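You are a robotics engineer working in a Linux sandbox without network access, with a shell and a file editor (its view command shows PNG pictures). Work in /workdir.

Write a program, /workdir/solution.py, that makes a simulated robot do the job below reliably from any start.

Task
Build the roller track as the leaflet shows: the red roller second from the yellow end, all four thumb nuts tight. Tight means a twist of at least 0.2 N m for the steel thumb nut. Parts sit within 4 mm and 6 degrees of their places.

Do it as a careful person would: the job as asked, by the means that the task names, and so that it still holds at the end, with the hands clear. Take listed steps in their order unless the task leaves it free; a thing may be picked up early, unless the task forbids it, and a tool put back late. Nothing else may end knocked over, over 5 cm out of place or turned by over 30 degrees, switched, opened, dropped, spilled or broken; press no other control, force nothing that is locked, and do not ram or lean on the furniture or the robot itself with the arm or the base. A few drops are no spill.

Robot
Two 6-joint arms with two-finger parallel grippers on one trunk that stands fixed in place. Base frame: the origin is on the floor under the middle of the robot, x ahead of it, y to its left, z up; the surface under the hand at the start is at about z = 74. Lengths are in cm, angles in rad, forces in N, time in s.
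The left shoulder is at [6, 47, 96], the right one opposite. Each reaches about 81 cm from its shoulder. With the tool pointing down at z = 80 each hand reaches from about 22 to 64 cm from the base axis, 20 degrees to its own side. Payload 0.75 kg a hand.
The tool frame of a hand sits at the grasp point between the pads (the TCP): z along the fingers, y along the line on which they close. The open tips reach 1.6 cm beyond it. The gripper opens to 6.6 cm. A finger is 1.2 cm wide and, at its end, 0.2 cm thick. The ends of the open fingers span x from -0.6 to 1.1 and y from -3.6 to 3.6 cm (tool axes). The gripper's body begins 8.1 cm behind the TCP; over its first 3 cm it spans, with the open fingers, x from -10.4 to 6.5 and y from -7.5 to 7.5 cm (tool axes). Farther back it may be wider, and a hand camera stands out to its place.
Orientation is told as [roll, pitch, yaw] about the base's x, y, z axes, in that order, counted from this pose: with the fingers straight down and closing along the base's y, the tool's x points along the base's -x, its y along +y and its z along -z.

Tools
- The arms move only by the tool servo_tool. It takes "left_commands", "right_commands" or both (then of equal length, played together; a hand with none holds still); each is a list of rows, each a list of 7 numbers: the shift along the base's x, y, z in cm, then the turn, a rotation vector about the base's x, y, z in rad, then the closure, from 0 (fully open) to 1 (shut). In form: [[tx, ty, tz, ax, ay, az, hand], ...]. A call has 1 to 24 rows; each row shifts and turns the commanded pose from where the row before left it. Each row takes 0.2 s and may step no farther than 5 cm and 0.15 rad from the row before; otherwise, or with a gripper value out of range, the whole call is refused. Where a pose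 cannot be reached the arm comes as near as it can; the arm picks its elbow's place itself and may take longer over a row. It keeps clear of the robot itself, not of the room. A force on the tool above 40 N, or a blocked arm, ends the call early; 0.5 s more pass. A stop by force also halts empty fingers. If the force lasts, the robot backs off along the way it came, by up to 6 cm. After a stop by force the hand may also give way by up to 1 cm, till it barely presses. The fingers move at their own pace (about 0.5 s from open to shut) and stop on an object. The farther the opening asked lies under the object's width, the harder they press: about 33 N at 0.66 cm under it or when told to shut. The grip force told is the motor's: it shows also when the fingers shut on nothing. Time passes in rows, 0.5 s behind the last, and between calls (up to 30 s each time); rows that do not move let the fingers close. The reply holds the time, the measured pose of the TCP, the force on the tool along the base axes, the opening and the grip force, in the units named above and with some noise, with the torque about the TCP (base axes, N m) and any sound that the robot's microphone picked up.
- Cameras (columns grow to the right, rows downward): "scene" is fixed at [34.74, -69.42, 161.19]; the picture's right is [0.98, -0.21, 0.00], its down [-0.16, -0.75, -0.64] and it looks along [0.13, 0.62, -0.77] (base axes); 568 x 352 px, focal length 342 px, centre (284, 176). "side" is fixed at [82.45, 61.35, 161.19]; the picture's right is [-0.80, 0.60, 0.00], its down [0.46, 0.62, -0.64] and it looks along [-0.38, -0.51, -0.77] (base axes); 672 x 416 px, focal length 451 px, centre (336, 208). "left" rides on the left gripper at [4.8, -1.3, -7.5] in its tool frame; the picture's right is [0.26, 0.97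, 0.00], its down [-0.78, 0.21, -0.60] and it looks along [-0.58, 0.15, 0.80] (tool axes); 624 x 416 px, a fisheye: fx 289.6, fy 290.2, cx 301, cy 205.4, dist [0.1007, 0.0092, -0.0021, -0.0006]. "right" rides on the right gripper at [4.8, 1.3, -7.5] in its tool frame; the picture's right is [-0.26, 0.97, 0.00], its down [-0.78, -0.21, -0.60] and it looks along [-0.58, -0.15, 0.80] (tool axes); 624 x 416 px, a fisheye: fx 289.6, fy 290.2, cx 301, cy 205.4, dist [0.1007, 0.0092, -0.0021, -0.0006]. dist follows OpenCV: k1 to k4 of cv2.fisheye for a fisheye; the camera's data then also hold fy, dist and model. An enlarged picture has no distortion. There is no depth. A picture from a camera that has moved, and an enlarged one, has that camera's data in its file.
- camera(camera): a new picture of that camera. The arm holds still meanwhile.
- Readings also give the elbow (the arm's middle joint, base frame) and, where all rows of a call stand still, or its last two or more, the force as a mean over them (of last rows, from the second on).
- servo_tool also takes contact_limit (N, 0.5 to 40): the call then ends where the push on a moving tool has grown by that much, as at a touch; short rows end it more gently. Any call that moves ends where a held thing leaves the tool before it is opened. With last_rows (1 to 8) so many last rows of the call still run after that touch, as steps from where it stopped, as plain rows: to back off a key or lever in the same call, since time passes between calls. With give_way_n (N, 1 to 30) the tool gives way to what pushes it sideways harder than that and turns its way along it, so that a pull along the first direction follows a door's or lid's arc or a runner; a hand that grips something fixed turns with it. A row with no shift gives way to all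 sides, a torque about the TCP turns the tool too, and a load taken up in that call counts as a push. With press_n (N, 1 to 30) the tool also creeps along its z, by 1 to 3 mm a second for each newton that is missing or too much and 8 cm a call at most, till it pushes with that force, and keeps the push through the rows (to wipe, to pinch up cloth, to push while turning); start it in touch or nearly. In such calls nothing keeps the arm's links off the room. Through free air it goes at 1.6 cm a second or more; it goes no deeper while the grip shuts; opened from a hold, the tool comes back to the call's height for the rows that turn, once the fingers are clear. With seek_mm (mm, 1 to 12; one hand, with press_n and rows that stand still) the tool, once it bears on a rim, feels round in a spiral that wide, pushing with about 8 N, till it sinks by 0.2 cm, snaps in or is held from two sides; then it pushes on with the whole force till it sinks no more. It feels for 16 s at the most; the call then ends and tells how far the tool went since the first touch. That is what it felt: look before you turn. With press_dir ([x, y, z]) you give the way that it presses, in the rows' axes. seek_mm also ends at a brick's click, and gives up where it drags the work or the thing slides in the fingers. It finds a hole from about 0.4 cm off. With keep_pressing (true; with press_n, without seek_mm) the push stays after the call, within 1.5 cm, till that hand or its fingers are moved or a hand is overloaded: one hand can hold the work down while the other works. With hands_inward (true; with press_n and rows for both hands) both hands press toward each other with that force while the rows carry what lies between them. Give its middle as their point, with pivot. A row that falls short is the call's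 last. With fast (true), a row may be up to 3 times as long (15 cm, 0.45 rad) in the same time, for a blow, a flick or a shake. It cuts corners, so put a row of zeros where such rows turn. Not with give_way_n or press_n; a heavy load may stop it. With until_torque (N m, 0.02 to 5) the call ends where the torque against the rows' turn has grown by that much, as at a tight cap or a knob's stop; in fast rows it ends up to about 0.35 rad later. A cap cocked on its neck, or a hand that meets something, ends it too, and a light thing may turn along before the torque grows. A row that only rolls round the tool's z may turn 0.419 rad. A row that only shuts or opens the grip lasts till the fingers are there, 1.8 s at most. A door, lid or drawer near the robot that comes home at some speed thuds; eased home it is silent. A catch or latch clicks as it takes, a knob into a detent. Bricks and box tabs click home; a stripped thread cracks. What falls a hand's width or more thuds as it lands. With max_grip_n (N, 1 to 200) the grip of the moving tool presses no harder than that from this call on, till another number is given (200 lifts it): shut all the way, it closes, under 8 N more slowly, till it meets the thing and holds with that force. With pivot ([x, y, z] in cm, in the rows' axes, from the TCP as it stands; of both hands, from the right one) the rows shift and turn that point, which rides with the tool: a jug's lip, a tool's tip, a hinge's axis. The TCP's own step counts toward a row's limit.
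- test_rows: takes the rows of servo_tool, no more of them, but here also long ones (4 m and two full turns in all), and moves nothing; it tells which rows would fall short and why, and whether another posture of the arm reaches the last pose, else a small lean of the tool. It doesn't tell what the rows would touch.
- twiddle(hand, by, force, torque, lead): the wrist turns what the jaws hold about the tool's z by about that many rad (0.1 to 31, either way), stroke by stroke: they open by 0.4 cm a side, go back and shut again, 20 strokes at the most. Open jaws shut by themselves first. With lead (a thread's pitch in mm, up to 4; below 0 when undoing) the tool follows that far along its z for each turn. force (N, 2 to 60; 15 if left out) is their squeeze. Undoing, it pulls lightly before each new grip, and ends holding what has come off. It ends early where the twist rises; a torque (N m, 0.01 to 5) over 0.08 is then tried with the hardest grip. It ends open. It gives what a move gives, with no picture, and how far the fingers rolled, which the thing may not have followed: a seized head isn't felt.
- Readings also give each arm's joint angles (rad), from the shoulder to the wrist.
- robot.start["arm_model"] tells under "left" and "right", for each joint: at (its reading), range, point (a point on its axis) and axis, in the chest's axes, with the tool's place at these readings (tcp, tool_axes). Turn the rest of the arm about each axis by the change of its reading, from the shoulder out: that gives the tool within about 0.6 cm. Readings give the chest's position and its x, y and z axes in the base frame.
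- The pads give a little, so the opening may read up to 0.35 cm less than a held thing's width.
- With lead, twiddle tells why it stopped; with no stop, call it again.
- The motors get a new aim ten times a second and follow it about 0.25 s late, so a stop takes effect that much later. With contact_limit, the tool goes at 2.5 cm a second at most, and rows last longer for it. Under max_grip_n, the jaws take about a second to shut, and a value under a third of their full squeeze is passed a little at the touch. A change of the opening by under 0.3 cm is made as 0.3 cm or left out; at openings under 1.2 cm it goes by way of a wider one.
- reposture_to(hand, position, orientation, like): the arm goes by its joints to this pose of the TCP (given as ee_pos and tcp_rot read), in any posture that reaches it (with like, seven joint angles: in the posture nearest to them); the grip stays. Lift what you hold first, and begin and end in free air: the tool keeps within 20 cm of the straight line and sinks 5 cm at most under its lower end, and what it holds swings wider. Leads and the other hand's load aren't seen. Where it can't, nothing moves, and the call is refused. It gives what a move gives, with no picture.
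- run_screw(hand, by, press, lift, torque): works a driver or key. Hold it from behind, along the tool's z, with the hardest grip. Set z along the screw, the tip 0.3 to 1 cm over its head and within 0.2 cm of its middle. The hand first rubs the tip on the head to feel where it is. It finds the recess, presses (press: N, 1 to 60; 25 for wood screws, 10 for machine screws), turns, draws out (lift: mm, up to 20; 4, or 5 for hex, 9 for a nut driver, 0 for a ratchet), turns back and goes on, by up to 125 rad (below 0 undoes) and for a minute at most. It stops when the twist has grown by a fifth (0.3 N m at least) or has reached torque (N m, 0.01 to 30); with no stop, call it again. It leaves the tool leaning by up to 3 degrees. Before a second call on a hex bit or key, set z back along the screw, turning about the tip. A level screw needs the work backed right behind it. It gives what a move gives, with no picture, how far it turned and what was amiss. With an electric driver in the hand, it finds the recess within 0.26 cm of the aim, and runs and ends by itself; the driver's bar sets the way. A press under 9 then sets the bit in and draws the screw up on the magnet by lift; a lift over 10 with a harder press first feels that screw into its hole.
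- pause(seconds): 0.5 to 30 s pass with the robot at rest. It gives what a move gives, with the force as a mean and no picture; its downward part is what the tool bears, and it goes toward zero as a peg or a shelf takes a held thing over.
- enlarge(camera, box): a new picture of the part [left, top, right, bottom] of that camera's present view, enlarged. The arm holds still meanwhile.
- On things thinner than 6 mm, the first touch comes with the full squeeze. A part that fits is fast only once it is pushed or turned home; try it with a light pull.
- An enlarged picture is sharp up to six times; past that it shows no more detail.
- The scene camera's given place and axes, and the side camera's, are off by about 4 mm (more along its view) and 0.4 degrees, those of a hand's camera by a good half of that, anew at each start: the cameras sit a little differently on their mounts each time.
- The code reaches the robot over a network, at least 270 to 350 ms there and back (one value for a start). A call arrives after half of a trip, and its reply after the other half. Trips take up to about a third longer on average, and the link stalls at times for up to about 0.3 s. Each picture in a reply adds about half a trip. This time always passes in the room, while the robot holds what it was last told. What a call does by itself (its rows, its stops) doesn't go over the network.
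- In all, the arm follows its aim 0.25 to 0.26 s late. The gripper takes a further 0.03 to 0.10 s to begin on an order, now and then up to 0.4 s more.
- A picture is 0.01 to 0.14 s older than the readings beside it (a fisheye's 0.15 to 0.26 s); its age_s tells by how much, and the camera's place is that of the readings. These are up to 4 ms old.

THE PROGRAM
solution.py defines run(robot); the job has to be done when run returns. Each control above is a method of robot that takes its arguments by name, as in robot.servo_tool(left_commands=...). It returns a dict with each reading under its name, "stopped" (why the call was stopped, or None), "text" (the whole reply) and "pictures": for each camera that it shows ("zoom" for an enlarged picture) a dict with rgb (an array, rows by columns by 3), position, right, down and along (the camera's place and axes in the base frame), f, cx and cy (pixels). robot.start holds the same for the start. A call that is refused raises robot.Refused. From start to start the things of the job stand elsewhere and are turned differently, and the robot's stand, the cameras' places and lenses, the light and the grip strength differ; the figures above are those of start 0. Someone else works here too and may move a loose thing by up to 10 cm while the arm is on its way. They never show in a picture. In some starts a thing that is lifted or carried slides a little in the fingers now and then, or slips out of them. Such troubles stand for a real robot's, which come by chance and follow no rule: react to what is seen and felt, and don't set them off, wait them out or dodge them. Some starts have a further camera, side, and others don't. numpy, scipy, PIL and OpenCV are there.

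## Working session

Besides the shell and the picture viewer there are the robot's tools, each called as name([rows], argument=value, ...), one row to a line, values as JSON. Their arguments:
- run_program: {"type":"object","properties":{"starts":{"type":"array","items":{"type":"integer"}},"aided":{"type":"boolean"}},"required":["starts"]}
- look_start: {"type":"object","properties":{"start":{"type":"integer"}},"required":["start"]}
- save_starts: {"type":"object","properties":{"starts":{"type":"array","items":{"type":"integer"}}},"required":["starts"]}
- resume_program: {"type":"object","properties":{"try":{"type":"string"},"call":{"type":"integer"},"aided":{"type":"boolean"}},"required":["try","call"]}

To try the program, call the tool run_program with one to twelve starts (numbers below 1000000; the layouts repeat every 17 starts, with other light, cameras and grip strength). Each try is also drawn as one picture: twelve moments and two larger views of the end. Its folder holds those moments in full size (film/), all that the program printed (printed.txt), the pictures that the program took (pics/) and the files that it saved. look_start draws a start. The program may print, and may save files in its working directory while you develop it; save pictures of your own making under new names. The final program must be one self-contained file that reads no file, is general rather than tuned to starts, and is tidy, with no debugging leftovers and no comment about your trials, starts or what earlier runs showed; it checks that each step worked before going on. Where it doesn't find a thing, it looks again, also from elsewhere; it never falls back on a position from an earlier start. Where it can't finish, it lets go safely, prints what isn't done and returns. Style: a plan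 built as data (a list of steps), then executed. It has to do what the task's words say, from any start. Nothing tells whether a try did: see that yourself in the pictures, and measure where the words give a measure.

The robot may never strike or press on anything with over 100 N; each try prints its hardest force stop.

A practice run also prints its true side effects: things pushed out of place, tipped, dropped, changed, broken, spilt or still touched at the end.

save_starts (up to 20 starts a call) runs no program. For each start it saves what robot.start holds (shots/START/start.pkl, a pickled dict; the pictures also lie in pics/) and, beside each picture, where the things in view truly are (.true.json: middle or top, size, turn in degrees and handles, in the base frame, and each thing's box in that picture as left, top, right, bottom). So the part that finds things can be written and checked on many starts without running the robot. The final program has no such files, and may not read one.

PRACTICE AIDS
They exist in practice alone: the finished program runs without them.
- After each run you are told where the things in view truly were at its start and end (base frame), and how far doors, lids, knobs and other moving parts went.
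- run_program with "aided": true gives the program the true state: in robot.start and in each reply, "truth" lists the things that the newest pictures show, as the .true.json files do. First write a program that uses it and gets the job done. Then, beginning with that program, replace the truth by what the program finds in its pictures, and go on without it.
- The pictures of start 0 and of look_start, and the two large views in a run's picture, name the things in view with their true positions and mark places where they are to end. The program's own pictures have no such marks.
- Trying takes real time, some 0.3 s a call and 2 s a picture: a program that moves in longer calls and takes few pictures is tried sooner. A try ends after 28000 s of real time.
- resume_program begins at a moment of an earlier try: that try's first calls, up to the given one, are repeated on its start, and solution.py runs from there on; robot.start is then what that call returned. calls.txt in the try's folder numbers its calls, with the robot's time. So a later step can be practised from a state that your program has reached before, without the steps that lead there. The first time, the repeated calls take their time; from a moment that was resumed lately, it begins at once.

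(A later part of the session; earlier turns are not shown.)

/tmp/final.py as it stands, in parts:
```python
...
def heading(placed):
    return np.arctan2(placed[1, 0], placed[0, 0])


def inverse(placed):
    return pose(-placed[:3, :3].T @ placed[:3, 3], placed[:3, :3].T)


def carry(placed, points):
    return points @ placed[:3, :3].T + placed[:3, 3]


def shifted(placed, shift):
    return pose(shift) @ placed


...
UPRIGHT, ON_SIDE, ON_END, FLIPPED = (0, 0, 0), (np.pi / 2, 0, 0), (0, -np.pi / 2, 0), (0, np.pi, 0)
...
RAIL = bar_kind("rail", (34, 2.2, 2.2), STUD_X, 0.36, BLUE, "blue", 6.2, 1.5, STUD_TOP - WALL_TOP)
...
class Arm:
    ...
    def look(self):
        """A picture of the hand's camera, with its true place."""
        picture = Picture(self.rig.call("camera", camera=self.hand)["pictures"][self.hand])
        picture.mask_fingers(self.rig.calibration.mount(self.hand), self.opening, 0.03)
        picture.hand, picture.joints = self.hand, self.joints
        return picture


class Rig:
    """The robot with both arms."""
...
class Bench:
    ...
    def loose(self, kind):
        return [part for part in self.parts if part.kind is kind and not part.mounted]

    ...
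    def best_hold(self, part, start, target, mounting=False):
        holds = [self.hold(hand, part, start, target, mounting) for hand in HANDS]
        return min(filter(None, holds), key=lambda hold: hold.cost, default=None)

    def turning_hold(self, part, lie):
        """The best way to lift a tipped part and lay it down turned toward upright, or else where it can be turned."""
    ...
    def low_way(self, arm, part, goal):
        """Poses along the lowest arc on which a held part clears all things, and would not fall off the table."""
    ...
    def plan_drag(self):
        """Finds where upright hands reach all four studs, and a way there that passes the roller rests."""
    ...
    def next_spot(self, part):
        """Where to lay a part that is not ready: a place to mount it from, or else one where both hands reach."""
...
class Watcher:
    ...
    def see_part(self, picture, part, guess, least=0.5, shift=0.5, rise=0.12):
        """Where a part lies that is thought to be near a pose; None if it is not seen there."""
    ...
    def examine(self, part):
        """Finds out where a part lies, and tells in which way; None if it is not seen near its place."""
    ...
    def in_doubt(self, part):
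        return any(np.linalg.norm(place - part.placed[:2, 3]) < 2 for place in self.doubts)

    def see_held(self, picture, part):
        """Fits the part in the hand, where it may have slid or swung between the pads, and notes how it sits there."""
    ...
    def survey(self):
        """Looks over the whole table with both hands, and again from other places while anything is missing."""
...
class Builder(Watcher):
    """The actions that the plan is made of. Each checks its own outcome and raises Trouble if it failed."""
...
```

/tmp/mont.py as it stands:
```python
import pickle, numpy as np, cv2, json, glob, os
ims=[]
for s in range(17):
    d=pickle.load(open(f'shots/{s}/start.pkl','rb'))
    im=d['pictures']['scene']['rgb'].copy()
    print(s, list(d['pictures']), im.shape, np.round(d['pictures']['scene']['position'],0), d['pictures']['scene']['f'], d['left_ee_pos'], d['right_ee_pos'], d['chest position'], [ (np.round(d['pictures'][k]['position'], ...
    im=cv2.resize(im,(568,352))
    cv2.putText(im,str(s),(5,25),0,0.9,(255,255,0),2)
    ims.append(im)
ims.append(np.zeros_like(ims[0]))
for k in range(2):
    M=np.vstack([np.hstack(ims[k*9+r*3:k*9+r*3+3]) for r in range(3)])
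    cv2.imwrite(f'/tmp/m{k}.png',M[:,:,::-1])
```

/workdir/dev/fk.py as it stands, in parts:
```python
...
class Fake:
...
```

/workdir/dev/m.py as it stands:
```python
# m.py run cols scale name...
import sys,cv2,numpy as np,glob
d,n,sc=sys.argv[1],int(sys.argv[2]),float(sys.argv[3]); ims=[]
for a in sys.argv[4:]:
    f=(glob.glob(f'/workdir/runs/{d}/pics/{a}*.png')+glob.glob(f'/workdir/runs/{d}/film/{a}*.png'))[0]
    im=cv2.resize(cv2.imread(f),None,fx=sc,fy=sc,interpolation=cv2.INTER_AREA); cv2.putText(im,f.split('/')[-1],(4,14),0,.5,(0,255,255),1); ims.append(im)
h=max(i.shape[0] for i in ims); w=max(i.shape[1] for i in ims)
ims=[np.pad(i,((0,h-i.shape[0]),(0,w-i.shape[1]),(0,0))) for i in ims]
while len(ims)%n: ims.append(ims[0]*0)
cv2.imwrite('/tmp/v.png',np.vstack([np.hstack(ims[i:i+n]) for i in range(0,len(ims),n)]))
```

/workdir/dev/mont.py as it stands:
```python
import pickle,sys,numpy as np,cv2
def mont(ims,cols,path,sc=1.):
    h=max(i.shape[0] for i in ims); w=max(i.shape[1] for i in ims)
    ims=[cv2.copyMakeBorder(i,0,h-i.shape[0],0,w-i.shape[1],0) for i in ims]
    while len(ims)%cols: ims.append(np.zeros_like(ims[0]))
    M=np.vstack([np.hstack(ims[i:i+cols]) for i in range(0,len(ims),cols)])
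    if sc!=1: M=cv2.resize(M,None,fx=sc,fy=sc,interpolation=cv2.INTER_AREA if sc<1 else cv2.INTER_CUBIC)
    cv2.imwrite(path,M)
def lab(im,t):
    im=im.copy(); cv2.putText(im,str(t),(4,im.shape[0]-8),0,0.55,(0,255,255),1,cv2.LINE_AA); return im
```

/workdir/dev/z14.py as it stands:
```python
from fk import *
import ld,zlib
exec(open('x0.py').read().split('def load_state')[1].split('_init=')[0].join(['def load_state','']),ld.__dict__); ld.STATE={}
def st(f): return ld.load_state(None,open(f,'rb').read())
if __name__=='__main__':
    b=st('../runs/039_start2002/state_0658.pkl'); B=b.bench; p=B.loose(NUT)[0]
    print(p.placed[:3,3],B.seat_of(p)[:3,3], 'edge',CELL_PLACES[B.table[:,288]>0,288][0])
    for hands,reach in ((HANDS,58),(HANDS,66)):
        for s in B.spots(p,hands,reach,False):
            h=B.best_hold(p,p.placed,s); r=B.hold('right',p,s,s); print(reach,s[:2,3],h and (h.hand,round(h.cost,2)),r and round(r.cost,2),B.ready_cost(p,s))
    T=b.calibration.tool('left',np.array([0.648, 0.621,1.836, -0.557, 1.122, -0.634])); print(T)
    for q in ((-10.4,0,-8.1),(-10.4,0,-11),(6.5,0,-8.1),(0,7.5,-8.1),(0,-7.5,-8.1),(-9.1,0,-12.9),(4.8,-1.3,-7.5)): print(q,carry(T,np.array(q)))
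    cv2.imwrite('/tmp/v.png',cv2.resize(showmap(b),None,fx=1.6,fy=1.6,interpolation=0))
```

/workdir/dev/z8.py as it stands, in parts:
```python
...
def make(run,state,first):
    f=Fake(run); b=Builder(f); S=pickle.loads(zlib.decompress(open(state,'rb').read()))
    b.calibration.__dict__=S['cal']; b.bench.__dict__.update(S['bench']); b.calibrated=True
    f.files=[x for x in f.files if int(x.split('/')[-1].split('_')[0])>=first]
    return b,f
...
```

```bash
cd /workdir/dev; cat src/d_arm.py; cat src/h_plan.py
```

```text
# ---------------------------------------------------------------- arms

SHOULDER = {hand: np.array([6.0, 47.0 * SIDE[hand], 96.0]) for hand in HANDS}
UPPER_ARM, FOREARM, HAND_LENGTH = np.array([5.955, 0, 30.0]), 30.0, 19.97
JOINT_LOW = np.array([-1.7, -1.7, 0.48, -1.5, 0.35, -2.9])
JOINT_HIGH = np.array([1.7, 1.18, 3.0, 1.5, 2.15, 2.9])
# How far the command of each joint must lead before friction lets the joint follow.
SLACK = np.array([0.002, 0.014, 0.006, 0.003, 0.004, 0.003])


class Trouble(Exception):
    """A step did not work out."""


def forward(hand, joints):
    """The tool's pose at these joint angles."""
    spin, placed = -SIDE[hand] * Z, pose(SHOULDER[hand])
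    links = (0 * Z, UPPER_ARM, FOREARM * Z, 0 * Z, 0 * Z, HAND_LENGTH * Z)
    for axis, angle, link in zip((spin, Y, Y, spin, Y, spin), joints, links):
        turn = rotation(axis * angle)
        placed = placed @ pose(turn @ link, turn)
    return placed


def backward(hand, tool):
    """The joint angles, elbow up, for a pose of the tool; out of reach, those of the stretched arm."""
    wrist = tool[:3, 3] - HAND_LENGTH * tool[:3, 2] - SHOULDER[hand]
    upper, far = np.linalg.norm(UPPER_ARM), np.linalg.norm(wrist)
    waist, slope = np.arctan2(wrist[1], wrist[0]), np.arccos(wrist[2] / far)
    shoulder = slope - np.arccos(min(1, (upper ** 2 + far ** 2 - FOREARM ** 2) / (2 * upper * far)))
    forearm = slope + np.arccos(min(1, (FOREARM ** 2 + far ** 2 - upper ** 2) / (2 * FOREARM * far)))
    shoulder -= np.arctan2(UPPER_ARM[0], UPPER_ARM[2])
    rest = (rotation(waist * Z) @ rotation(forearm * Y)).T @ tool[:3, :3]
    spin = -SIDE[hand]
    return np.array([spin * waist, shoulder, forearm - shoulder, spin * np.arctan2(rest[1, 2], rest[0, 2]),
                     np.arccos(np.clip(rest[2, 2], -1, 1)), spin * np.arctan2(rest[2, 1], -rest[2, 0])])


def keeps_posture(path):
    """Tells whether the wrist can follow these joint angles without flipping over."""
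    path = np.reshape(path, (-1, 6))
    return np.all(path[:, 4] > 0.2) and np.all(np.abs(np.diff(path, axis=0)) < 1.0)


def within_reach(hand, tool):
    """The pose, drawn in toward the shoulder if the arm would be stretched."""
    wrist = tool[:3, 3] - HAND_LENGTH * tool[:3, 2] - SHOULDER[hand]
    excess = np.linalg.norm(wrist[:2]) - np.sqrt(59.7 ** 2 - wrist[2] ** 2)
    return shifted(tool, -max(excess, 0) * unit(wrist * (1, 1, 0)))


def leaned(hand, tool):
    """The pose, with the hand leaning back toward the shoulder as far as the arm's length asks."""
    axis = np.cross(unit((tool[:3, 3] - SHOULDER[hand]) * (1, 1, 0)), Z)
    for lean in np.arange(0, 0.9, 0.03):
        result = pose(tool[:3, 3], rotation(axis * lean) @ tool[:3, :3])
        if np.linalg.norm(result[:3, 3] - HAND_LENGTH * result[:3, 2] - SHOULDER[hand]) < 58.5:
            break
    return within_reach(hand, result)


def upright_tool(position, yaw=0.0, pitch=0.0):
    return pose(position, rotation(yaw * Z) @ rotation(pitch * Y) @ DOWN)


def read_tool(reply, hand):
    return pose(reply[hand + "_ee_pos"], Rotation.from_euler("xyz", reply[hand + "_tcp_rot"]).as_matrix() @ DOWN)


def eased(count):
    """The shares of a way after each row, for a move of about so many rows that begins and ends gently."""
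    lengths = np.ones(int(np.ceil(count))) if count < 1.3 else np.r_[0.4, np.ones(int(np.ceil(count - 0.7))), 0.35]
    return np.cumsum(lengths) / max(lengths.sum(), 1)


class Calibration:
    """A Kalman filter over the frame's place and each arm's errors: joint zeros, stand and camera mount."""

    ARM = {"left": slice(0, 18), "right": slice(18, 36)}
    FRAME = slice(36, 39)

    def __init__(self, start):
        self.nominal_mount = {hand: inverse(read_tool(start, hand)) @ Picture(start["pictures"][hand]).camera
                              for hand in HANDS}
        self.state = np.zeros(39)
        sizes = np.r_[0.04, 0.008, 0.008, 0.07, 0.04, 0.06, [0.25] * 3, [0.003] * 3, [0.2] * 3, [0.004] * 3]
        self.covariance = np.diag(np.r_[sizes, sizes, 1, 1, 0.03] ** 2)
        for hand in HANDS:
            # The errors of the joints turn the hand, but leave its fingertips within some millimetres.
            joints = backward(hand, read_tool(start, hand))
            self.correct(self.slopes(lambda: self.tool(hand, joints))[:3], np.zeros(3), np.eye(3) / 0.9 ** 2)

    def stand(self, hand):
        shoulder = pose(SHOULDER[hand])
        return shoulder @ from_twist(self.state[self.ARM[hand]][6:12]) @ inverse(shoulder)

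    def tool(self, hand, joints):
        """Where the tool truly is when the joints read so."""
        return self.stand(hand) @ forward(hand, joints + self.state[self.ARM[hand]][:6])

    def joints(self, hand, tool):
        return backward(hand, inverse(self.stand(hand)) @ tool) - self.state[self.ARM[hand]][:6]

    def mount(self, hand):
        return self.nominal_mount[hand] @ from_twist(self.state[self.ARM[hand]][12:])

    def camera(self, hand, joints):
        return self.tool(hand, joints) @ self.mount(hand)

    def frame(self):
        return flat(*self.state[self.FRAME])

    def put_frame(self, placed, shift, turn):
        self.state[self.FRAME] = *placed[:2, 3], heading(placed)
        self.covariance[self.FRAME] = self.covariance[:, self.FRAME] = 0
        self.loosen_frame(shift, turn)

    def loosen_frame(self, shift, turn):
        self.covariance[self.FRAME, self.FRAME] += np.diag([shift, shift, turn]) ** 2

    def slopes(self, locate):
        """How a pose that follows from the state moves with it, in the pose's own axes."""
        back, result = inverse(locate()), np.zeros((6, len(self.state)))
        for index in range(len(self.state)):
            self.state[index] += 1e-5
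            change = back @ locate()
            self.state[index] -= 1e-5
            result[:, index] = np.r_[change[:3, 3], change[2, 1], change[0, 2], change[1, 0]] / 1e-5
        return result

    def looseness(self, locate):
        slopes = self.slopes(locate)
        return slopes @ self.covariance @ slopes.T

    def correct(self, slopes, surprise, information):
        shared = self.covariance @ slopes.T
        gain = shared @ information @ np.linalg.inv(np.eye(len(surprise)) + slopes @ shared @ information)
        self.state += gain @ surprise
        self.covariance -= gain @ shared.T
        self.covariance = (self.covariance + self.covariance.T) / 2

    def observe(self, locate, fit):
        """Takes in a fit of the body whose pose in the camera's axes `locate` predicts."""
        unmodelled = spread(0.035, 0.002, inverse(fit.placed))
        information = fit.information @ np.linalg.inv(np.eye(6) + unmodelled @ fit.information)
        state, covariance = self.state.copy(), self.covariance.copy()
        for _ in range(3):
            slopes = self.slopes(locate)
            surprise = to_twist(inverse(locate()) @ fit.placed) + slopes @ (self.state - state)
            self.state, self.covariance = state.copy(), covariance.copy()
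            self.correct(slopes, surprise, information)


class Arm:
    """One arm: its readings, its commanded joint angles, and how far these lead the readings against friction."""

    def __init__(self, rig, hand):
        self.rig, self.hand = rig, hand
        self.command, self.lead = self.joints, np.zeros(6)
        self.closure = 0.0

    @property
    def joints(self):
        return backward(self.hand, read_tool(self.rig.reply, self.hand))

    @property
    def tool(self):
        return self.rig.calibration.tool(self.hand, self.joints)

    @property
    def opening(self):
        return self.rig.reply[self.hand + "_grip_width"]

    def line(self, start, goal, step):
        """Joint angles, row by row, along a straight line."""
        length, turn = np.linalg.norm(np.reshape(to_twist(inverse(start) @ goal), (2, 3)), axis=1)
        return [self.rig.calibration.joints(self.hand, between(start, goal, share))
                for share in eased(max(length / step, turn / 0.1))]

    def arc(self, start, goal, step, lever, bulge=0.0):
        """Poses, row by row, along an arc round the shoulder; what the hand holds stays level."""
        ends = [self.rig.calibration.joints(self.hand, tool) for tool in (start, goal)]
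        turn = goal[:3, :3] @ start[:3, :3].T
        yaw = np.arctan2(turn[1, 0] - turn[0, 1], turn[0, 0] + turn[1, 1])
        by_joints = -SIDE[self.hand] * (ends[1] - ends[0]) @ (1, 0, 0, 0, 0, -1)
        yaw = by_joints + wrapped(yaw - by_joints)
        tilt = rotation_vector(rotation(-yaw * Z) @ turn)
        first, last = (np.array([np.hypot(x, y), np.arctan2(y, x), z])
                       for x, y, z in (start[:3, 3] - SHOULDER[self.hand], goal[:3, 3] - SHOULDER[self.hand]))
        length = np.linalg.norm(np.abs(last - first) * (1, max(first[0], last[0]), 1) + 2.5 * abs(bulge) * X)
        tools = []
        for share in eased(max(length, np.linalg.norm(tilt + yaw * Z) * lever) / step):
            radius, bearing, height = first + share * (last - first) + bulge * np.sin(np.pi * share) * X
            tool = pose(SHOULDER[self.hand] + (radius * np.cos(bearing), radius * np.sin(bearing), height),
                        rotation(share * yaw * Z) @ rotation(share * tilt) @ start[:3, :3])
            tools.append(within_reach(self.hand, tool))
        return tools

    def through(self, tools):
        return [self.rig.calibration.joints(self.hand, within_reach(self.hand, tool)) for tool in tools]

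    def route(self, goal, height, step=4.0):
        """Joint angles that lead up to a safe height, across, and down to a pose."""
        start = self.tool
        up, over = (within_reach(self.hand, shifted(tool, max(height - tool[2, 3], 0) * Z)) for tool in (start, goal))
        across = self.through(self.arc(up, over, step, step / 0.135))
        if not keeps_posture(across):
            across = list(np.linspace(*self.through([up, over]), 40))
        return self.line(start, up, 2.5) + across + self.line(over, goal, 2.5)

    def commands(self, path):
        """The joint angles with their leads, from the present ones on, that bring the arm along a path."""
        if not keeps_posture(path):
            raise Trouble("the wrist cannot go that way")
        result, before, lead = [self.joints + self.lead], self.joints, np.clip(self.lead, -SLACK, SLACK)
        for joints in path:
            moves = np.abs(joints - before) > (0.0003, 0.0006, 0.001, 0.0012, 0.0015, 0.0015)
            lead = np.where(moves, np.sign(joints - before) * SLACK, lead)
            before = np.where(moves, joints, before)
            result.append(before + lead)
        return result

    def rows(self, commands):
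        poses, rows = [forward(self.hand, self.command + joints - commands[0]) for joints in commands], []
        for before, after in zip(poses, poses[1:]):
            row = np.r_[after[:3, 3] - before[:3, 3], rotation_vector(after[:3, :3] @ before[:3, :3].T)]
            parts = int(max(np.linalg.norm(row[:3]) / 4.9, np.linalg.norm(row[3:]) / 0.148)) + 1
            rows += [[*(row / parts).tolist(), self.closure]] * parts
        return rows

    def still(self, count=1):
        return [[0.0] * 6 + [self.closure]] * count

    def follow(self, path, touching=False):
        self.rig.play({self: self.commands(path)}, touching)

    def move(self, goal, step=2.0, touching=False):
        self.follow(self.line(self.tool, goal, step), touching)

    def settle(self, goal, tolerance, lever=4.0, tries=4):
        """Moves on until the fingertips, and what lies a lever's length from them, are level with a pose."""
        for _ in range(tries):
            tool = self.tool
            turn = rotation_vector(tool[:3, :3] @ goal[:3, :3].T)
            if np.linalg.norm(np.r_[(tool - goal)[:3, 3] * (1, 1, 0.5), lever * turn * (0.3, 0.3, 1)]) < tolerance:
                break
            self.move(goal)

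    def order_opening(self, opening):
        """The fingers go to this opening with the next move."""
        self.closure = float(np.clip(1 - opening / FULL_OPENING, 0, 1))

    def open_to(self, opening):
        self.order_opening(opening)
        self.rig.play({self: [self.joints + self.lead]}, touching=True)

    def relax(self):
        """Takes the lead out of the command, so that friction alone holds the joints where they are."""
        self.rig.play({self: [self.joints + self.lead, self.joints]})

    def fix_command(self):
        """Commands the present pose afresh, so that it is known exactly. The hand must be in free air."""
        tool = forward(self.hand, self.command)
        self.command = backward(self.hand, tool)
        self.rig.call("reposture_to", hand=self.hand, position=tool[:3, 3].tolist(),
                      orientation=Rotation.from_matrix(tool[:3, :3] @ DOWN).as_euler("xyz").tolist(),
                      like=np.insert(self.command, 2, 0).tolist())

    def roll(self, angle, step=0.4, rest=0, **stop):
        """Sets the fingers as ordered, then turns the wrist alone to an angle that grows clockwise."""
        turn = angle + SIDE[self.hand] * self.command[5]
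        count = int(abs(turn) / step) + 1
        row = [0.0, 0.0, 0.0, *(forward(self.hand, self.command)[:3, 2] * turn / count).tolist(), self.closure]
        rows = self.still() + [row] * count + self.still(rest)
        stopped = self.rig.call("servo_tool", **{self.hand + "_commands": rows}, **stop)["stopped"]
        self.command[5], self.lead[5] = -SIDE[self.hand] * angle, 0
        if stopped:
            self.command, self.lead = self.joints, np.zeros(6)
        return stopped

    def look(self):
        """A picture of the hand's camera, with its true place."""
        picture = Picture(self.rig.call("camera", camera=self.hand)["pictures"][self.hand])
        picture.mask_fingers(self.rig.calibration.mount(self.hand), self.opening, 0.03)
        picture.hand, picture.joints, picture.fits = self.hand, self.joints, []
        return picture


class Rig:
    """The robot with both arms."""

    def __init__(self, robot):
        self.robot, self.reply = robot, robot.start
        self.calibration = Calibration(robot.start)
        self.arms = {hand: Arm(self, hand) for hand in HANDS}

    def call(self, tool, **arguments):
        try:
            reply = getattr(self.robot, tool)(**arguments)
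        except self.robot.Refused as refusal:
            raise Trouble(f"a call was refused: {refusal}") from refusal
        if "left_ee_pos" in reply:
            self.reply = reply
        return reply

    def move(self, goals, step):
        """Moves the arms together, each along a straight line."""
        self.play({arm: arm.commands(arm.line(arm.tool, goal, step)) for arm, goal in goals.items()})

    def play(self, commands, touching=False):
        """Plays commanded joint angles on one arm or both. In touch, what the arm lags is kept as its strain."""
        rows = {arm: arm.rows(joints) for arm, joints in commands.items()}
        count = max(1, *map(len, rows.values()))
        rows = {arm.hand + "_commands": own + arm.still(count - len(own)) for arm, own in rows.items()}
        for first in range(0, count, 24):
            stopped = self.call("servo_tool", **{key: own[first:first + 24] for key, own in rows.items()})["stopped"]
            if stopped:
                self.break_off(commands, f"a move was stopped: {stopped}")
        for arm, joints in commands.items():
            arm.command, arm.lead = arm.command + joints[-1] - joints[0], wrapped(joints[-1] - arm.joints)
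            if not touching:
                arm.lead = np.clip(arm.lead, -SLACK, SLACK)
        if any(np.abs(arm.command - arm.joints).max() > 0.2 for arm in commands):
            self.break_off(commands, "an arm has not followed its way")

    @staticmethod
    def break_off(arms, reason):
        for arm in arms:
            arm.command, arm.lead = arm.joints, np.zeros(6)
        raise Trouble(reason)


# ---------------------------------------------------------------- the plan

TRIES_PER_STEP = 7


@dataclass(eq=False)
class Step:
    """One thing to do. A step is passed over while `done` holds."""
    title: str
    action: Callable
    done: Callable = lambda: False


def build_plan(builder):
    bench = builder.bench
    plan = [Step("find the frame and the parts", builder.survey),
            Step("set upright what has tipped over", builder.put_all_right),
            Step("find a way for the frame", bench.plan_drag, bench.frame_is_near)]
    plan += [Step(f"lay each {kind.name} ready", partial(builder.lay_ready, kind), bench.frame_is_near)
             for kind in (RAIL, END_STOP, ENTRY_BLOCK, NUT, RED_ROLLER, PLAIN_ROLLER)]
    plan += [Step("draw the frame nearer", builder.draw_frame, bench.frame_is_near)]
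    for kind in LEAFLET:
        for number, part in enumerate((part for part in bench.parts if part.kind is kind), 1):
            name = f"{kind.name} {number}"
            plan.append(Step(f"mount {name}", partial(builder.mount, part), partial(getattr, part, "mounted")))
            if kind is NUT:
                plan.append(Step(f"tighten {name}", partial(builder.tighten, part), partial(getattr, part, "tight")))
    return plan + [Step("check the track", builder.inspect)]


def work_through(plan):
    """Does the steps that are not done yet; gives the one that failed, or None."""
    for step in plan:
        if not step.done():
            try:
                report("STEP", step.title)
                step.action()
            except Trouble as trouble:
                print(f"{step.title}: {trouble}")
                report("TROUBLE", step.title, trouble)
                return step
    return None


def execute(plan, builder):
    """After a failed step the hands are freed and the plan is taken up from the top, with a fresh look."""
    failures = Counter()
    while True:
        failed = work_through(plan)
        failures[failed] += 1
        if failures[failed] > 1:
            builder.bench.shunned += [arm.tool for arm in builder.rig.arms.values()]
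        for _ in range(2):
            if work_through([Step("free the hands", builder.free_hands)]) is None:
                break
        if failed is None or failures[failed] == TRIES_PER_STEP:
            return failed


def run(robot):
    builder = Builder(robot)
    plan = build_plan(builder)
    failed = execute(plan, builder)
    if failed is None:
        print("The roller track is built, and its four thumb nuts are tight.")
    else:
        print("Not done: " + "; ".join(step.title for step in plan[plan.index(failed):] if not step.done()))
```

```bash
cd /workdir/dev; ls ../runs/042_start3005/pics/*.png | sed 's/.*\///;s/.png//' | sort -n | tr '\n' ' ' | cut -c1-1500; echo; awk '{printf "%s:%s%s ", $1, int($2), substr($4,1,1)}' ../runs/042_start3005/calls.txt | cut -c1-2200; sed -n '/^class Kind/,/^LEAFLET/p' src/b_shapes.py
```

```text
000_left 000_right 000_scene 000_side 006_left 008_left 010_left 013_left 015_left 017_left 021_right 024_right 026_right 029_right 031_right 033_right 036_right 039_right 043_left 046_left 050_left 058_left 068_left 071_left 073_left 075_left 078_left 080_left 084_right 086_right 089_right 091_right 093_right 096_right 099_left 107_left 109_left 111_left 114_left 116_left 118_left 122_right 124_right 126_right 128_right 131_right 133_right 137_left 139_left 142_left 144_left 148_left 162_left 164_left 167_left 169_left 171_left 173_left 176_right 179_right 181_right 183_right 185_right 187_right 191_left 193_left 195_left 198_left 202_left 204_left 206_left 209_left 213_left 215_left 217_left 219_left 223_left 225_left 227_left 229_left 233_left 235_left 237_left 239_left 242_left 244_left 246_left 248_left 250_left 252_left 255_right 257_right 259_right 261_right 263_right 266_right 270_left 272_left 274_left 276_left 280_left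 282_left 284_left 286_left 294_left 296_left 298_left 300_left 302_left 304_left 307_right 309_right 311_right 314_right 316_right 318_right 321_left 323_left 326_left 328_left 331_left 333_left 336_left 338_left 345_left 347_left 349_left 352_left 354_left 356_left 359_right 361_right 363_right 365_right 367_right 369_right 373_left 375_left 377_left 379_left 382_left 385_left 387_left 389_left 396_left 398_left 400_left 402_left 405_left 407_left 410_right 412_right 414_right 416_right 418_right 420_right 423_left 425_left 428_left 430_left 433_left

1:1r 2:2r 3:5s 4:8s 5:8c 6:10s 7:10c 8:12s 9:13c 10:16s 11:16c 12:18s 13:18c 14:20s 15:21c 16:24s 17:27s 18:27c 19:29s 20:29c 21:31s 22:32c 23:35s 24:35c 25:37s 26:37c 27:39s 28:39c 29:50s 30:50c 31:56s 32:57c 33:61s 34:64s 35:65c 36:71s 37:71c 38:85s 39:87s 40:87c 41:89s 42:90s 43:91s 44:92s 45:93s 46:95s 47:95c 48:99s 49:100s 50:102s 51:105s 52:106r 53:107r 54:109s 55:109c 56:111s 57:111c 58:113s 59:114c 60:117s 61:117c 62:119s 63:119c 64:121s 65:121c 66:125s 67:127s 68:128c 69:130s 70:130c 71:132s 72:132c 73:135s 74:136c 75:138s 76:138c 77:140s 78:140c 79:158s 80:158c 81:159s 82:161s 83:165s 84:166r 85:167r 86:169s 87:169c 88:171s 89:172c 90:174s 91:174c 92:177s 93:177c 94:179s 95:180c 96:182s 97:182c 98:185s 99:188s 100:189c 101:191s 102:191c 103:193s 104:193c 105:196s 106:197c 107:199s 108:199c 109:201s 110:201c 111:218s 112:221s 113:221c 114:226s 115:227c 116:232s 117:233c 118:238s 119:239c 120:255s 121:257s 122:257c 123:259s 124:260s 125:262s 126:263s 127:265s 128:269s 129:270s 130:272s 131:275s 132:276r 133:277r 134:279s 135:280c 136:281s 137:282c 138:284s 139:284c 140:287s 141:288c 142:290s 143:290c 144:292s 145:292c 146:295s 147:298s 148:299c 149:300s 150:301c 151:303s 152:303c 153:306s 154:307c 155:309s 156:309c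 157:311s 158:311c 159:335s 160:337s 161:338c 162:343s 163:343c 164:348s 165:349c 166:354s 167:354c 168:381s 169:386s 170:386c 171:392s 172:392c 173:397s 174:398c 175:403s 176:404c 177:428s 178:433s 179:434c 180:438s 181:438c 182:443s 183:443c 184:447s 185:448c 186:469s 187:473s 188:474c 189:479s 190:480c 191:485s 192:485c 193:491s 194:491c 195:512s 196:517s 197:518c 198:523s 199:524c 200:529s 201:530c 202:535s 203:535c 204:552s 205:552c 206:554s 207:555c 208:557s 209:557c 210:560s 211:561c 212:563s 213:563c 214:565s 215:565c 216:568s 217:571s 218:571c 219:573s 220:574c 221:575s 222:576c 223:579s 224:579c 225:581s 226:581c 227:583s 228:584c 229:614s 230:615s 231:615c 232:620s 233:620c 234:624s 235:625c 236:629s 237:630c 238:654s 239:658s 240:659c 241:664s 242:664c 243:669s 244:670c 245:675s 246:675c 247:696s 248:697s 249:701s 250:702r 251:704r 252:706s 253:706c 254:708s 255:708c 256:710s 257:711c 258:713s 259:714c 260:716s 261:716c 262:718s 263
class Kind:
    """A sort of part. Its origin is in its middle, and the fingers close along its y."""
    name: str
    size: tuple
    shape: Shape
    colour: str
    offset: float       # how far off its middle it is gripped, so that the camera sees an end or a hole
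    tips: float         # how high above its middle the fingertips end
    gripped: float      # what the opening reads while it is held
    entry: float        # how far it sinks after it first meets the frame
    span: float         # how far off its middle it meets the frame
    lies: tuple         # the ways in which it comes to lie when it tips over
    round_about: int = None

    def hull(self):
        """Points on the part's surface that are the first to touch something."""
        if self.round_about == 2:
            return np.array([(radius * np.cos(angle), radius * np.sin(angle), z) for angle in np.arange(8) * np.pi / 4
                             for radius, z in ((1.22, 0.71), (1.22, -0.21), (0.8, -0.71))])
        corners = itertools.product(np.linspace(-0.5, 0.5, int(self.size[0])), (-0.5, 0.5), (-0.5, 0.5))
        return np.array(list(corners)) * self.size

    def tipped(self, x, y, yaw, lie):
        """The part's pose when it touches the table in this way."""
        axes = rotation(yaw * Z) @ rotation(lie)
        return pose((x, y, TABLE - np.min(self.hull() @ axes[2])), axes)

    def righted(self, lie):
        """The way to lay the tipped part down that brings it nearer to upright."""
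        if lie == ON_SIDE:
            return ON_END if self is END_STOP else (0.57, 0, 0)
        return 0, max(lie[1] - 1.35, 0), 0

    def grip(self, tilt, offset):
        """The tool's pose in the part's axes."""
        tool = pose(axes=rotation(tilt * Y) @ ONTO)
        lowest = carry(tool, FINGERTIP_CORNERS)[:, 2].min()
        return shifted(tool, (offset - carry(tool, PAD)[0], 0, self.tips - lowest))

    def tipped_grips(self, lie):
        """The tool's poses, in the part's axes, that grip it while it lies tipped, each with its cost."""
        placed, grips, upended = self.tipped(0, 0, 0, lie), [], ON_END in (lie, self.righted(lie))
        tilts = {0.5: 0.01, 0.65: 0, 0.8: 0.01} if self is NUT or upended else {0: 0, 0.25: 0.4, 0.5: 1.5}
        for spin, sign, tilt in itertools.product((0, np.pi), (-1, 1), tilts):
            tool = flat(0, 0, spin, placed[2, 3]) @ self.grip(sign * tilt, self.offset)
            tool = shifted(tool, 0.25 * (self is NUT) * placed[:3, 2] + upended * (3.5 * placed[:3, 0] - Z))
            tool = shifted(tool, max(0, TABLE + 0.25 - carry(tool, FINGERTIP_CORNERS)[:, 2].min()) * Z)
            grips.append((inverse(placed) @ tool, tilts[tilt]))
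        return grips

    def spins(self):
        """The turns that leave the part as it is, each with the lean that it gives the hand."""
        if self.round_about == 2:
            return [(pose(axes=rotation(yaw * Z)), 0.0) for yaw in np.arange(12) * np.pi / 6]
        rolls = np.linspace(-0.36, 0.36, 9) if self.round_about == 0 else [0.0]
        return [(pose(axes=rotation(yaw * Z) @ rotation(roll * X)), abs(roll)) for yaw in (0, np.pi) for roll in rolls]

    def upright(self, placed):
        """The same place, told with the part's z as near to up as its roundness allows."""
        if self.round_about != 0:
            return placed
        across = unit(np.cross(Z, placed[:3, 0]))
        return pose(placed[:3, 3], np.stack([placed[:3, 0], across, np.cross(placed[:3, 0], across)], axis=1))


def bar_kind(name, size, hole_x, hole_radius, cue, colour, offset, bite, entry):
    shape = bar_shape(size, hole_x, hole_radius, cue)
    return Kind(name, size, shape, colour, offset, size[2] / 2 - bite, 2.13, entry, hole_x, (ON_SIDE,))


def roller_kind(name, cue, colour):
    shape = roller_shape(cue)
    return Kind(name, (16.8, 3, 3), shape, colour, 3.0, -0.6, 2.87, 1.0, 8.0, (), round_about=0)


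RAIL = bar_kind("rail", (34, 2.2, 2.2), STUD_X, 0.36, BLUE, "blue", 6.2, 1.5, STUD_TOP - WALL_TOP)
END_STOP = bar_kind("end stop", (12, 2.2, 4.6), PIN_Y, 0.45, YELLOW, "yellow", 0.4, 2.1, PIN_TOP - BAR_TOP)
ENTRY_BLOCK = bar_kind("entry block", (12, 2.2, 2.6), PIN_Y, 0.46, DARK, "dark", 0.4, 1.3, PIN_TOP - BAR_TOP)
RED_ROLLER = roller_kind("red roller", RED, "red")
PLAIN_ROLLER = roller_kind("plain roller", ANY, "light")
NUT = Kind("thumb nut", (2.4, 2.4, 1.42), nut_shape(), "grey", 0.0, -0.5, 2.36, 0.6, 0.0,
           ((0, 0.87, 0), (0, np.pi / 2, 0), FLIPPED), round_about=2)

# The leaflet: each sort of part with its seats in the frame's axes, in the order of the steps.
AXLE_HEIGHT, RAIL_TOP, THREAD = SLOT_FLOOR + AXLE_RADIUS, WALL_TOP + 2.2, 0.6
LEAFLET = {
```

```bash
cd /workdir/dev; cat > z21.py <<'E'
from fk import *
import ld,zlib
rp=ld.report; ld.report=lambda *a:None
ld.Rig.play=lambda *a,**k:None
b=Builder(Fake('042_start3005')); b.survey(); b.bench.plan_drag()
S=dict(cal=b.calibration.__dict__,calibrated=True,arms={h:(a.lead,0.0,a.command) for h,a in b.rig.arms.items()},bench={k:v for k,v in b.bench.__dict__.items() if k not in('parts','calibration')},parts=[{**p.__dict__,'kind':p.kind.name,'holder':None} for p in b.bench.parts],unsure=None,doubts=[],calls=0,reply={k:v for k,v in b.rig.reply.items() if k in('left_ee_pos','right_ee_pos','left_tcp_rot','right_tcp_rot','time_s')},tag='x')
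open('old/s3005.pkl','wb').write(zlib.compress(pickle.dumps(S)))
ld.report=rp
B=b.bench
for p in B.parts: print(p.kind.name,p.placed[:3,3].round(1),round(np.degrees(heading(p.placed))))
p=sorted(B.loose(RAIL),key=lambda part: part.placed[0,3])[0]
c,spot=B.next_spot(p); print(c,spot[:3,3],np.degrees(heading(spot)))
hold=B.best_hold(p,p.placed,spot); print(hold)
arm=b.rig.arms['left']
pic=arm.look(); p.placed=b.see_part(pic,p,p.placed,0.42,0.6,0.2)
pic=arm.look(); p.held=inverse(arm.tool)@p.placed; p.held[1,3]=0; b.see_held(pic,p); print(p.held.round(3))
b.rig.reply['left_grip_width']=2.0
tools=B.low_way(arm,p,shifted(hold.leave,2.1*Z))
for t in tools: 
    P=t@p.held; print(t[:3,3].round(1),[carry(P,np.array([s*17.,0,-1.1])).round(1) for s in(-1,1)])
E
time python z21.py; python m.py 042_start3005 3 0.68 058_left 099_left 137_left 139_left 142_left 144_left 148_left 191_left 193_left 195_left 198_left 05_284
```

```text
red roller [50.7 29.1 75.9] 3
plain roller [ 54.2 -31.   76.1] 5
plain roller [ 53.7 -25.   76.1] 5
plain roller [ 53.2 -19.   76. ] 5
plain roller [50.4 35.1 76. ] 3
plain roller [50.1 41.  76.1] 3
end stop [34.2 34.6 76.2] 136
entry block [67.9 40.8 75.3] 35
rail [31.2  8.3 75. ] 89
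rail [38.6  7.4 75. ] 85
thumb nut [ 37.4 -13.7  74.7] 0
thumb nut [ 33.  -22.   74.7] 0
thumb nut [ 40.5 -23.2  74.7] 0
thumb nut [ 53.3 -39.   74.7] 0
0.031655216701824467 [55.5 49.5 75.1] 0.0
Hold(cost=np.float64(0.017153188986278788), hand='left', take=array([[ 0.02,  1.  , -0.  , 31.15],
       [ 1.  , -0.02,  0.  ,  8.05],
       [ 0.  , -0.  , -1.  , 76.48],
       [ 0.  ,  0.  ,  0.  ,  1.  ]]), leave=array([[-1.  ,  0.  ,  0.  , 55.7 ],
       [ 0.  ,  1.  ,  0.  , 49.5 ],
       [ 0.  ,  0.  , -1.  , 76.55],
       [ 0.  ,  0.  ,  0.  ,  1.  ]]))
  part rail q 1.00 n 148 [ 1.79  1.55  0.66 -0.12 -1.18 -2.02]
  held rail q 0.99 n 149 [-0.48 -0.84 -0.28 -1.16 -1.47 -2.06] [ 0.07 -0.08  1.25] holes 1.00
[[ 1.   -0.    0.02  0.07]
 [-0.   -1.   -0.01 -0.08]
 [ 0.02  0.01 -1.    1.25]
 [ 0.    0.    0.    1.  ]]
[30.9  8.3 79.9] [array([30.4, -8.6, 77.5]), array([31.2, 25.4, 77.5])]
[31.6  8.6 81.3] [array([31.5, -8.3, 79. ]), array([31.5, 25.7, 79. ])]
[33.1  9.6 81.3] [array([34. , -7.3, 79. ]), array([32. , 26.6, 79. ])]
[34.6 10.6 81.8] [array([36.6, -6.3, 79.4]), array([32.5, 27.5, 79.4])]
[36.1 11.6 83.8] [array([39.1, -5.1, 81.4]), array([33. , 28.4, 81.4])]
[37.6 12.7 84. ] [array([41.5, -3.8, 81.6]), array([33.5, 29.3, 81.6])]
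[39.  13.9 84. ] [array([43.9, -2.3, 81.6]), array([33.9, 30.2, 81.6])]
[40.4 15.1 84. ] [array([46.3, -0.8, 81.6]), array([34.3, 31.1, 81.6])]
[41.7 16.4 83.9] [array([48.5,  0.9, 81.7]), array([34.7, 32. , 81.5])]
[43.  17.7 84.7] [array([50.7,  2.6, 82.5]), array([35.1, 32.8, 82.3])]
[44.2 19.1 86.7] [array([52.8,  4.5, 84.5]), array([35.4, 33.7, 84.3])]
[45.4 20.5 86.7] [array([54.9,  6.5, 84.5]), array([35.8, 34.6, 84.3])]
[46.6 22.  86.8] [array([56.8,  8.6, 84.5]), array([36.1, 35.5, 84.3])]
[47.6 23.6 86.8] [array([58.7, 10.8, 84.5]), array([36.4, 36.4, 84.3])]
[48.6 25.2 86.8] [array([60.4, 13. , 84.6]), array([36.6, 37.3, 84.3])]
[49.6 26.8 84.8] [array([62.1, 15.4, 82.6]), array([36.9, 38.2, 82.3])]
[50.5 28.5 84.2] [array([63.6, 17.8, 82. ]), array([37.1, 39.1, 81.7])]
[51.3 30.2 84.2] [array([65.1, 20.3, 82. ]), array([37.3, 40. , 81.7])]
[52.1 31.9 84.2] [array([66.4, 22.9, 82.1]), array([37.5, 40.9, 81.7])]
[52.7 33.7 84.2] [array([67.6, 25.5, 82. ]), array([37.7, 41.8, 81.7])]
[53.4 35.5 82.7] [array([68.7, 28.3, 80.5]), array([37.9, 42.7, 80.1])]
[53.9 37.3 82.7] [array([69.6, 31. , 80.5]), array([38. , 43.6, 80.1])]
[54.4 39.2 82.7] [array([70.5, 33.8, 80.5]), array([38.2, 44.5, 80.1])]
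[54.8 41.1 82.7] [array([71.2, 36.7, 80.5]), array([38.3, 45.4, 80.1])]
[55.1 43.  82.6] [array([71.7, 39.6, 80.5]), array([38.4, 46.3, 80. ])]
[55.4 44.9 82.4] [array([72.2, 42.5, 80.3]), array([38.5, 47.2, 79.8])]
[55.6 46.9 81.8] [array([72.5, 45.4, 79.7]), array([38.6, 48.2, 79.2])]
[55.7 48.8 81.5] [array([72.6, 48.4, 79.4]), array([38.6, 49.1, 78.9])]
[55.7 49.5 81.5] [array([72.7, 49.4, 79.4]), array([38.7, 49.4, 78.9])]
real	0m21.824s
user	0m21.080s
sys	0m0.591s
```

View /tmp/v.png

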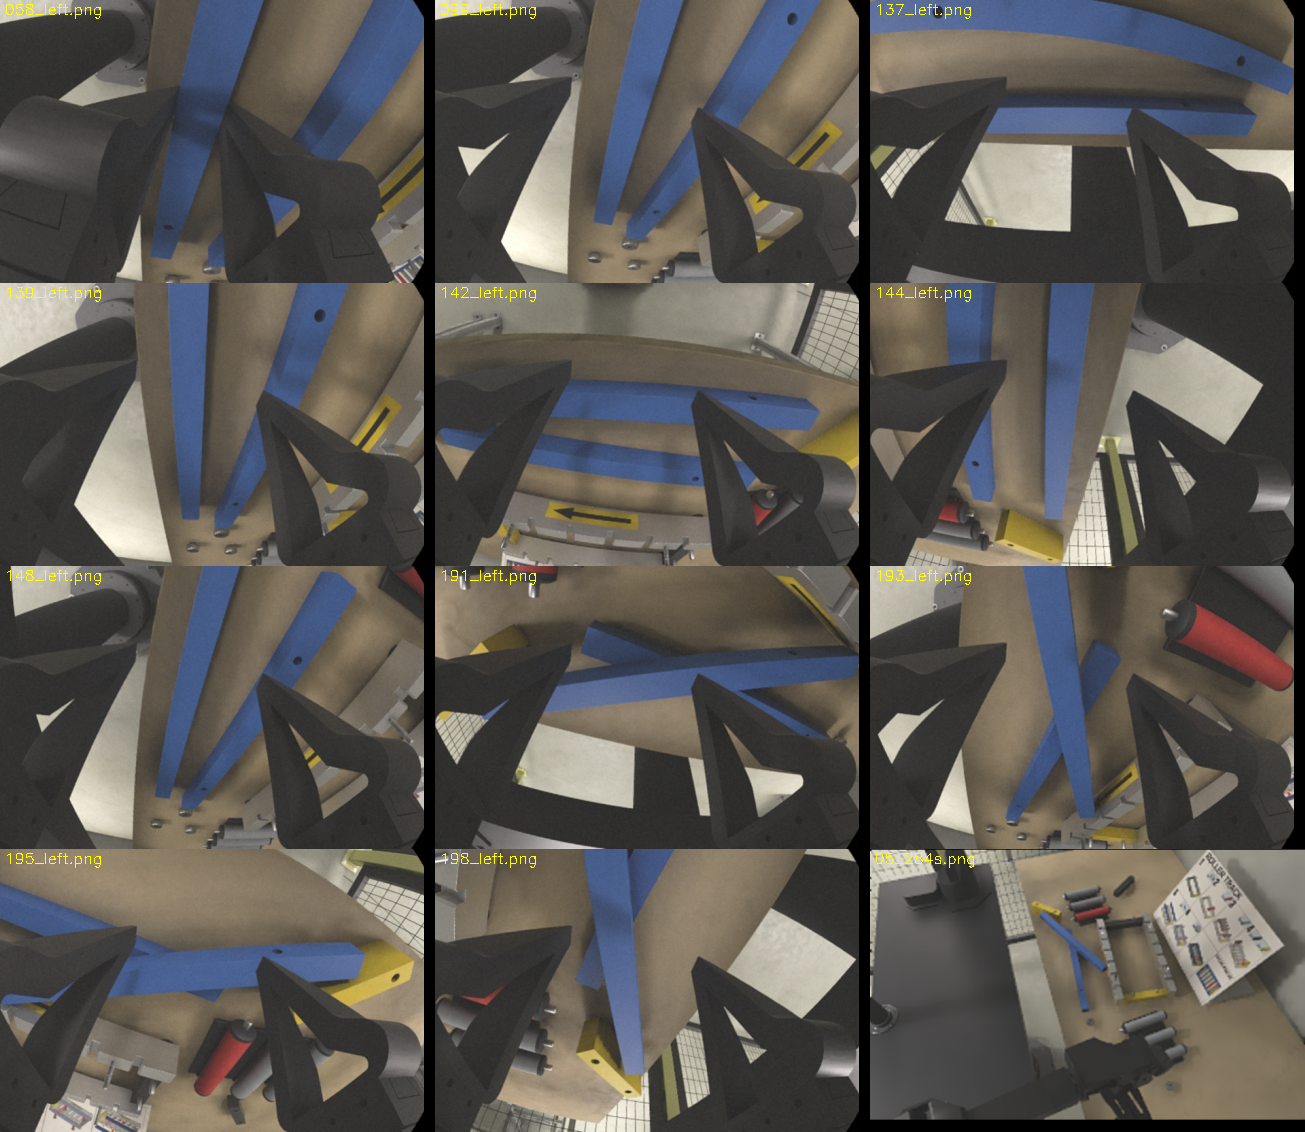

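```bash
cd /workdir/dev; cat > z22.py <<'E'
from z14 import *
from z8 import make
import ld
ld.Rig.play=lambda *a,**k:None
b,f=make('042_start3005','old/s3005.pkl',162)
S=pickle.loads(zlib.decompress(open('old/s3005.pkl','rb').read()))
for p,q in zip(b.bench.parts,S['parts']): p.placed=q['placed']
b.doubts+= [np.array([31.,8]),np.array([40.,18])]
rp=ld.report
ld.report=lambda *a: None if a[0].strip() in('frame','candidate') or a[0].strip()=='part' and a[1]!='rail' else rp(*a)
b.survey()
for p in b.bench.loose(RAIL): print(p.placed.round(2),b.in_doubt(p))
print(f.files[0])
pickle.dump((b.calibration.__dict__,{k:v for k,v in b.bench.__dict__.items() if k not in('parts','calibration')},[p.placed for p in b.bench.parts],b.doubts,f.files),open('/tmp/st.pkl','wb'))
for p in b.bench.parts:
    if b.in_doubt(p):
        lie=b.examine(p); print(p.kind.name,lie,p.placed.round(2))
        if lie and lie!=UPRIGHT: print(b.bench.turning_hold(p,lie))
E
time python z22.py
```

```text
  part rail q 0.52 n 283 [ -0.61  -3.09  -0.71  -1.6   -2.56 -14.98]
  part rail q 0.41 n 254 [ 0.22 -3.35  0.33  0.5  -0.75 -5.89]
  part rail q 0.41 n 194 [ -1.89  -4.56   0.24   0.41   0.03 -16.32]
  part rail q 0.07 n 244 [  3.25  -5.69   0.16   0.19  -0.69 -72.1 ]
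  part rail q 0.35 n 280 [  0.11  14.94  -0.16  -0.19   1.38 181.07]
  part rail q 0.24 n 201 [ 1.75 -9.01  0.28  0.44 -0.22  1.6 ]
  part rail q 0.13 n 283 [  0.89  16.4   -0.2   -0.46   0.58 143.8 ]
  part rail q 0.19 n 283 [  1.03   5.4   -0.02  -0.34  -0.47 -48.87]
  part rail q 0.40 n 283 [  -0.39  -24.61    0.14   -1.02   -1.2  -172.46]
  part rail q 0.09 n 278 [ 5.46 -2.23  0.11  0.2  -0.48 -8.88]
  part rail q 0.12 n 222 [  0.08  -5.97   0.15   0.12  -0.36 -33.75]
  earlier rail [31.15  8.25]
  part rail q 0.00 n 240 [ 0. -0.  0.  0. -0.  0.]
  lead rail 0.85 [38.  20.5 77.1] 115
  examine rail ['0.27', '0.51', '0.00'] [38.25 20.48 77.29] [ 1.66 99.86  4.95]
  lead rail 0.84 [41.25 15.   75.1 ] 117
  examine rail ['0.37', '0.58', '0.00'] [40.85 14.74 77.37] [-0.31 99.93  3.67]
[[-0.44 -0.03  0.9  40.85]
 [ 0.9  -0.01  0.44 14.74]
 [-0.    1.    0.04 77.37]
 [ 0.    0.    0.    1.  ]] True
[[ 0.09 -1.   -0.   38.55]
 [ 1.    0.09 -0.    7.42]
 [ 0.   -0.    1.   75.03]
 [ 0.    0.    0.    1.  ]] False
/workdir/runs/042_start3005/pics/213_left.png
  examine rail ['0.40', '0.75', '0.00'] [40.89 14.76 77.4 ] [ 0.16 99.84  5.6 ]
rail (1.5707963267948966, 0, 0) [[-0.44 -0.05  0.9  40.89]
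 [ 0.9  -0.03  0.44 14.76]
 [ 0.    1.    0.06 77.4 ]
 [ 0.    0.    0.    1.  ]]
Hold(cost=np.float64(1.735055511432103), hand='left', take=array([[-0.44,  0.9 ,  0.05, 38.17],
       [ 0.9 ,  0.44,  0.03, 20.11],
       [ 0.  ,  0.06, -1.  , 78.85],
       [ 0.  ,  0.  ,  0.  ,  1.  ]]), leave=array([[-1.  ,  0.04, -0.06, 40.6 ],
       [ 0.07,  0.54, -0.84, 52.62],
       [-0.  , -0.84, -0.54, 76.3 ],
       [ 0.  ,  0.  ,  0.  ,  1.  ]]))
real	1m3.438s
user	1m2.721s
sys	0m0.463s
```

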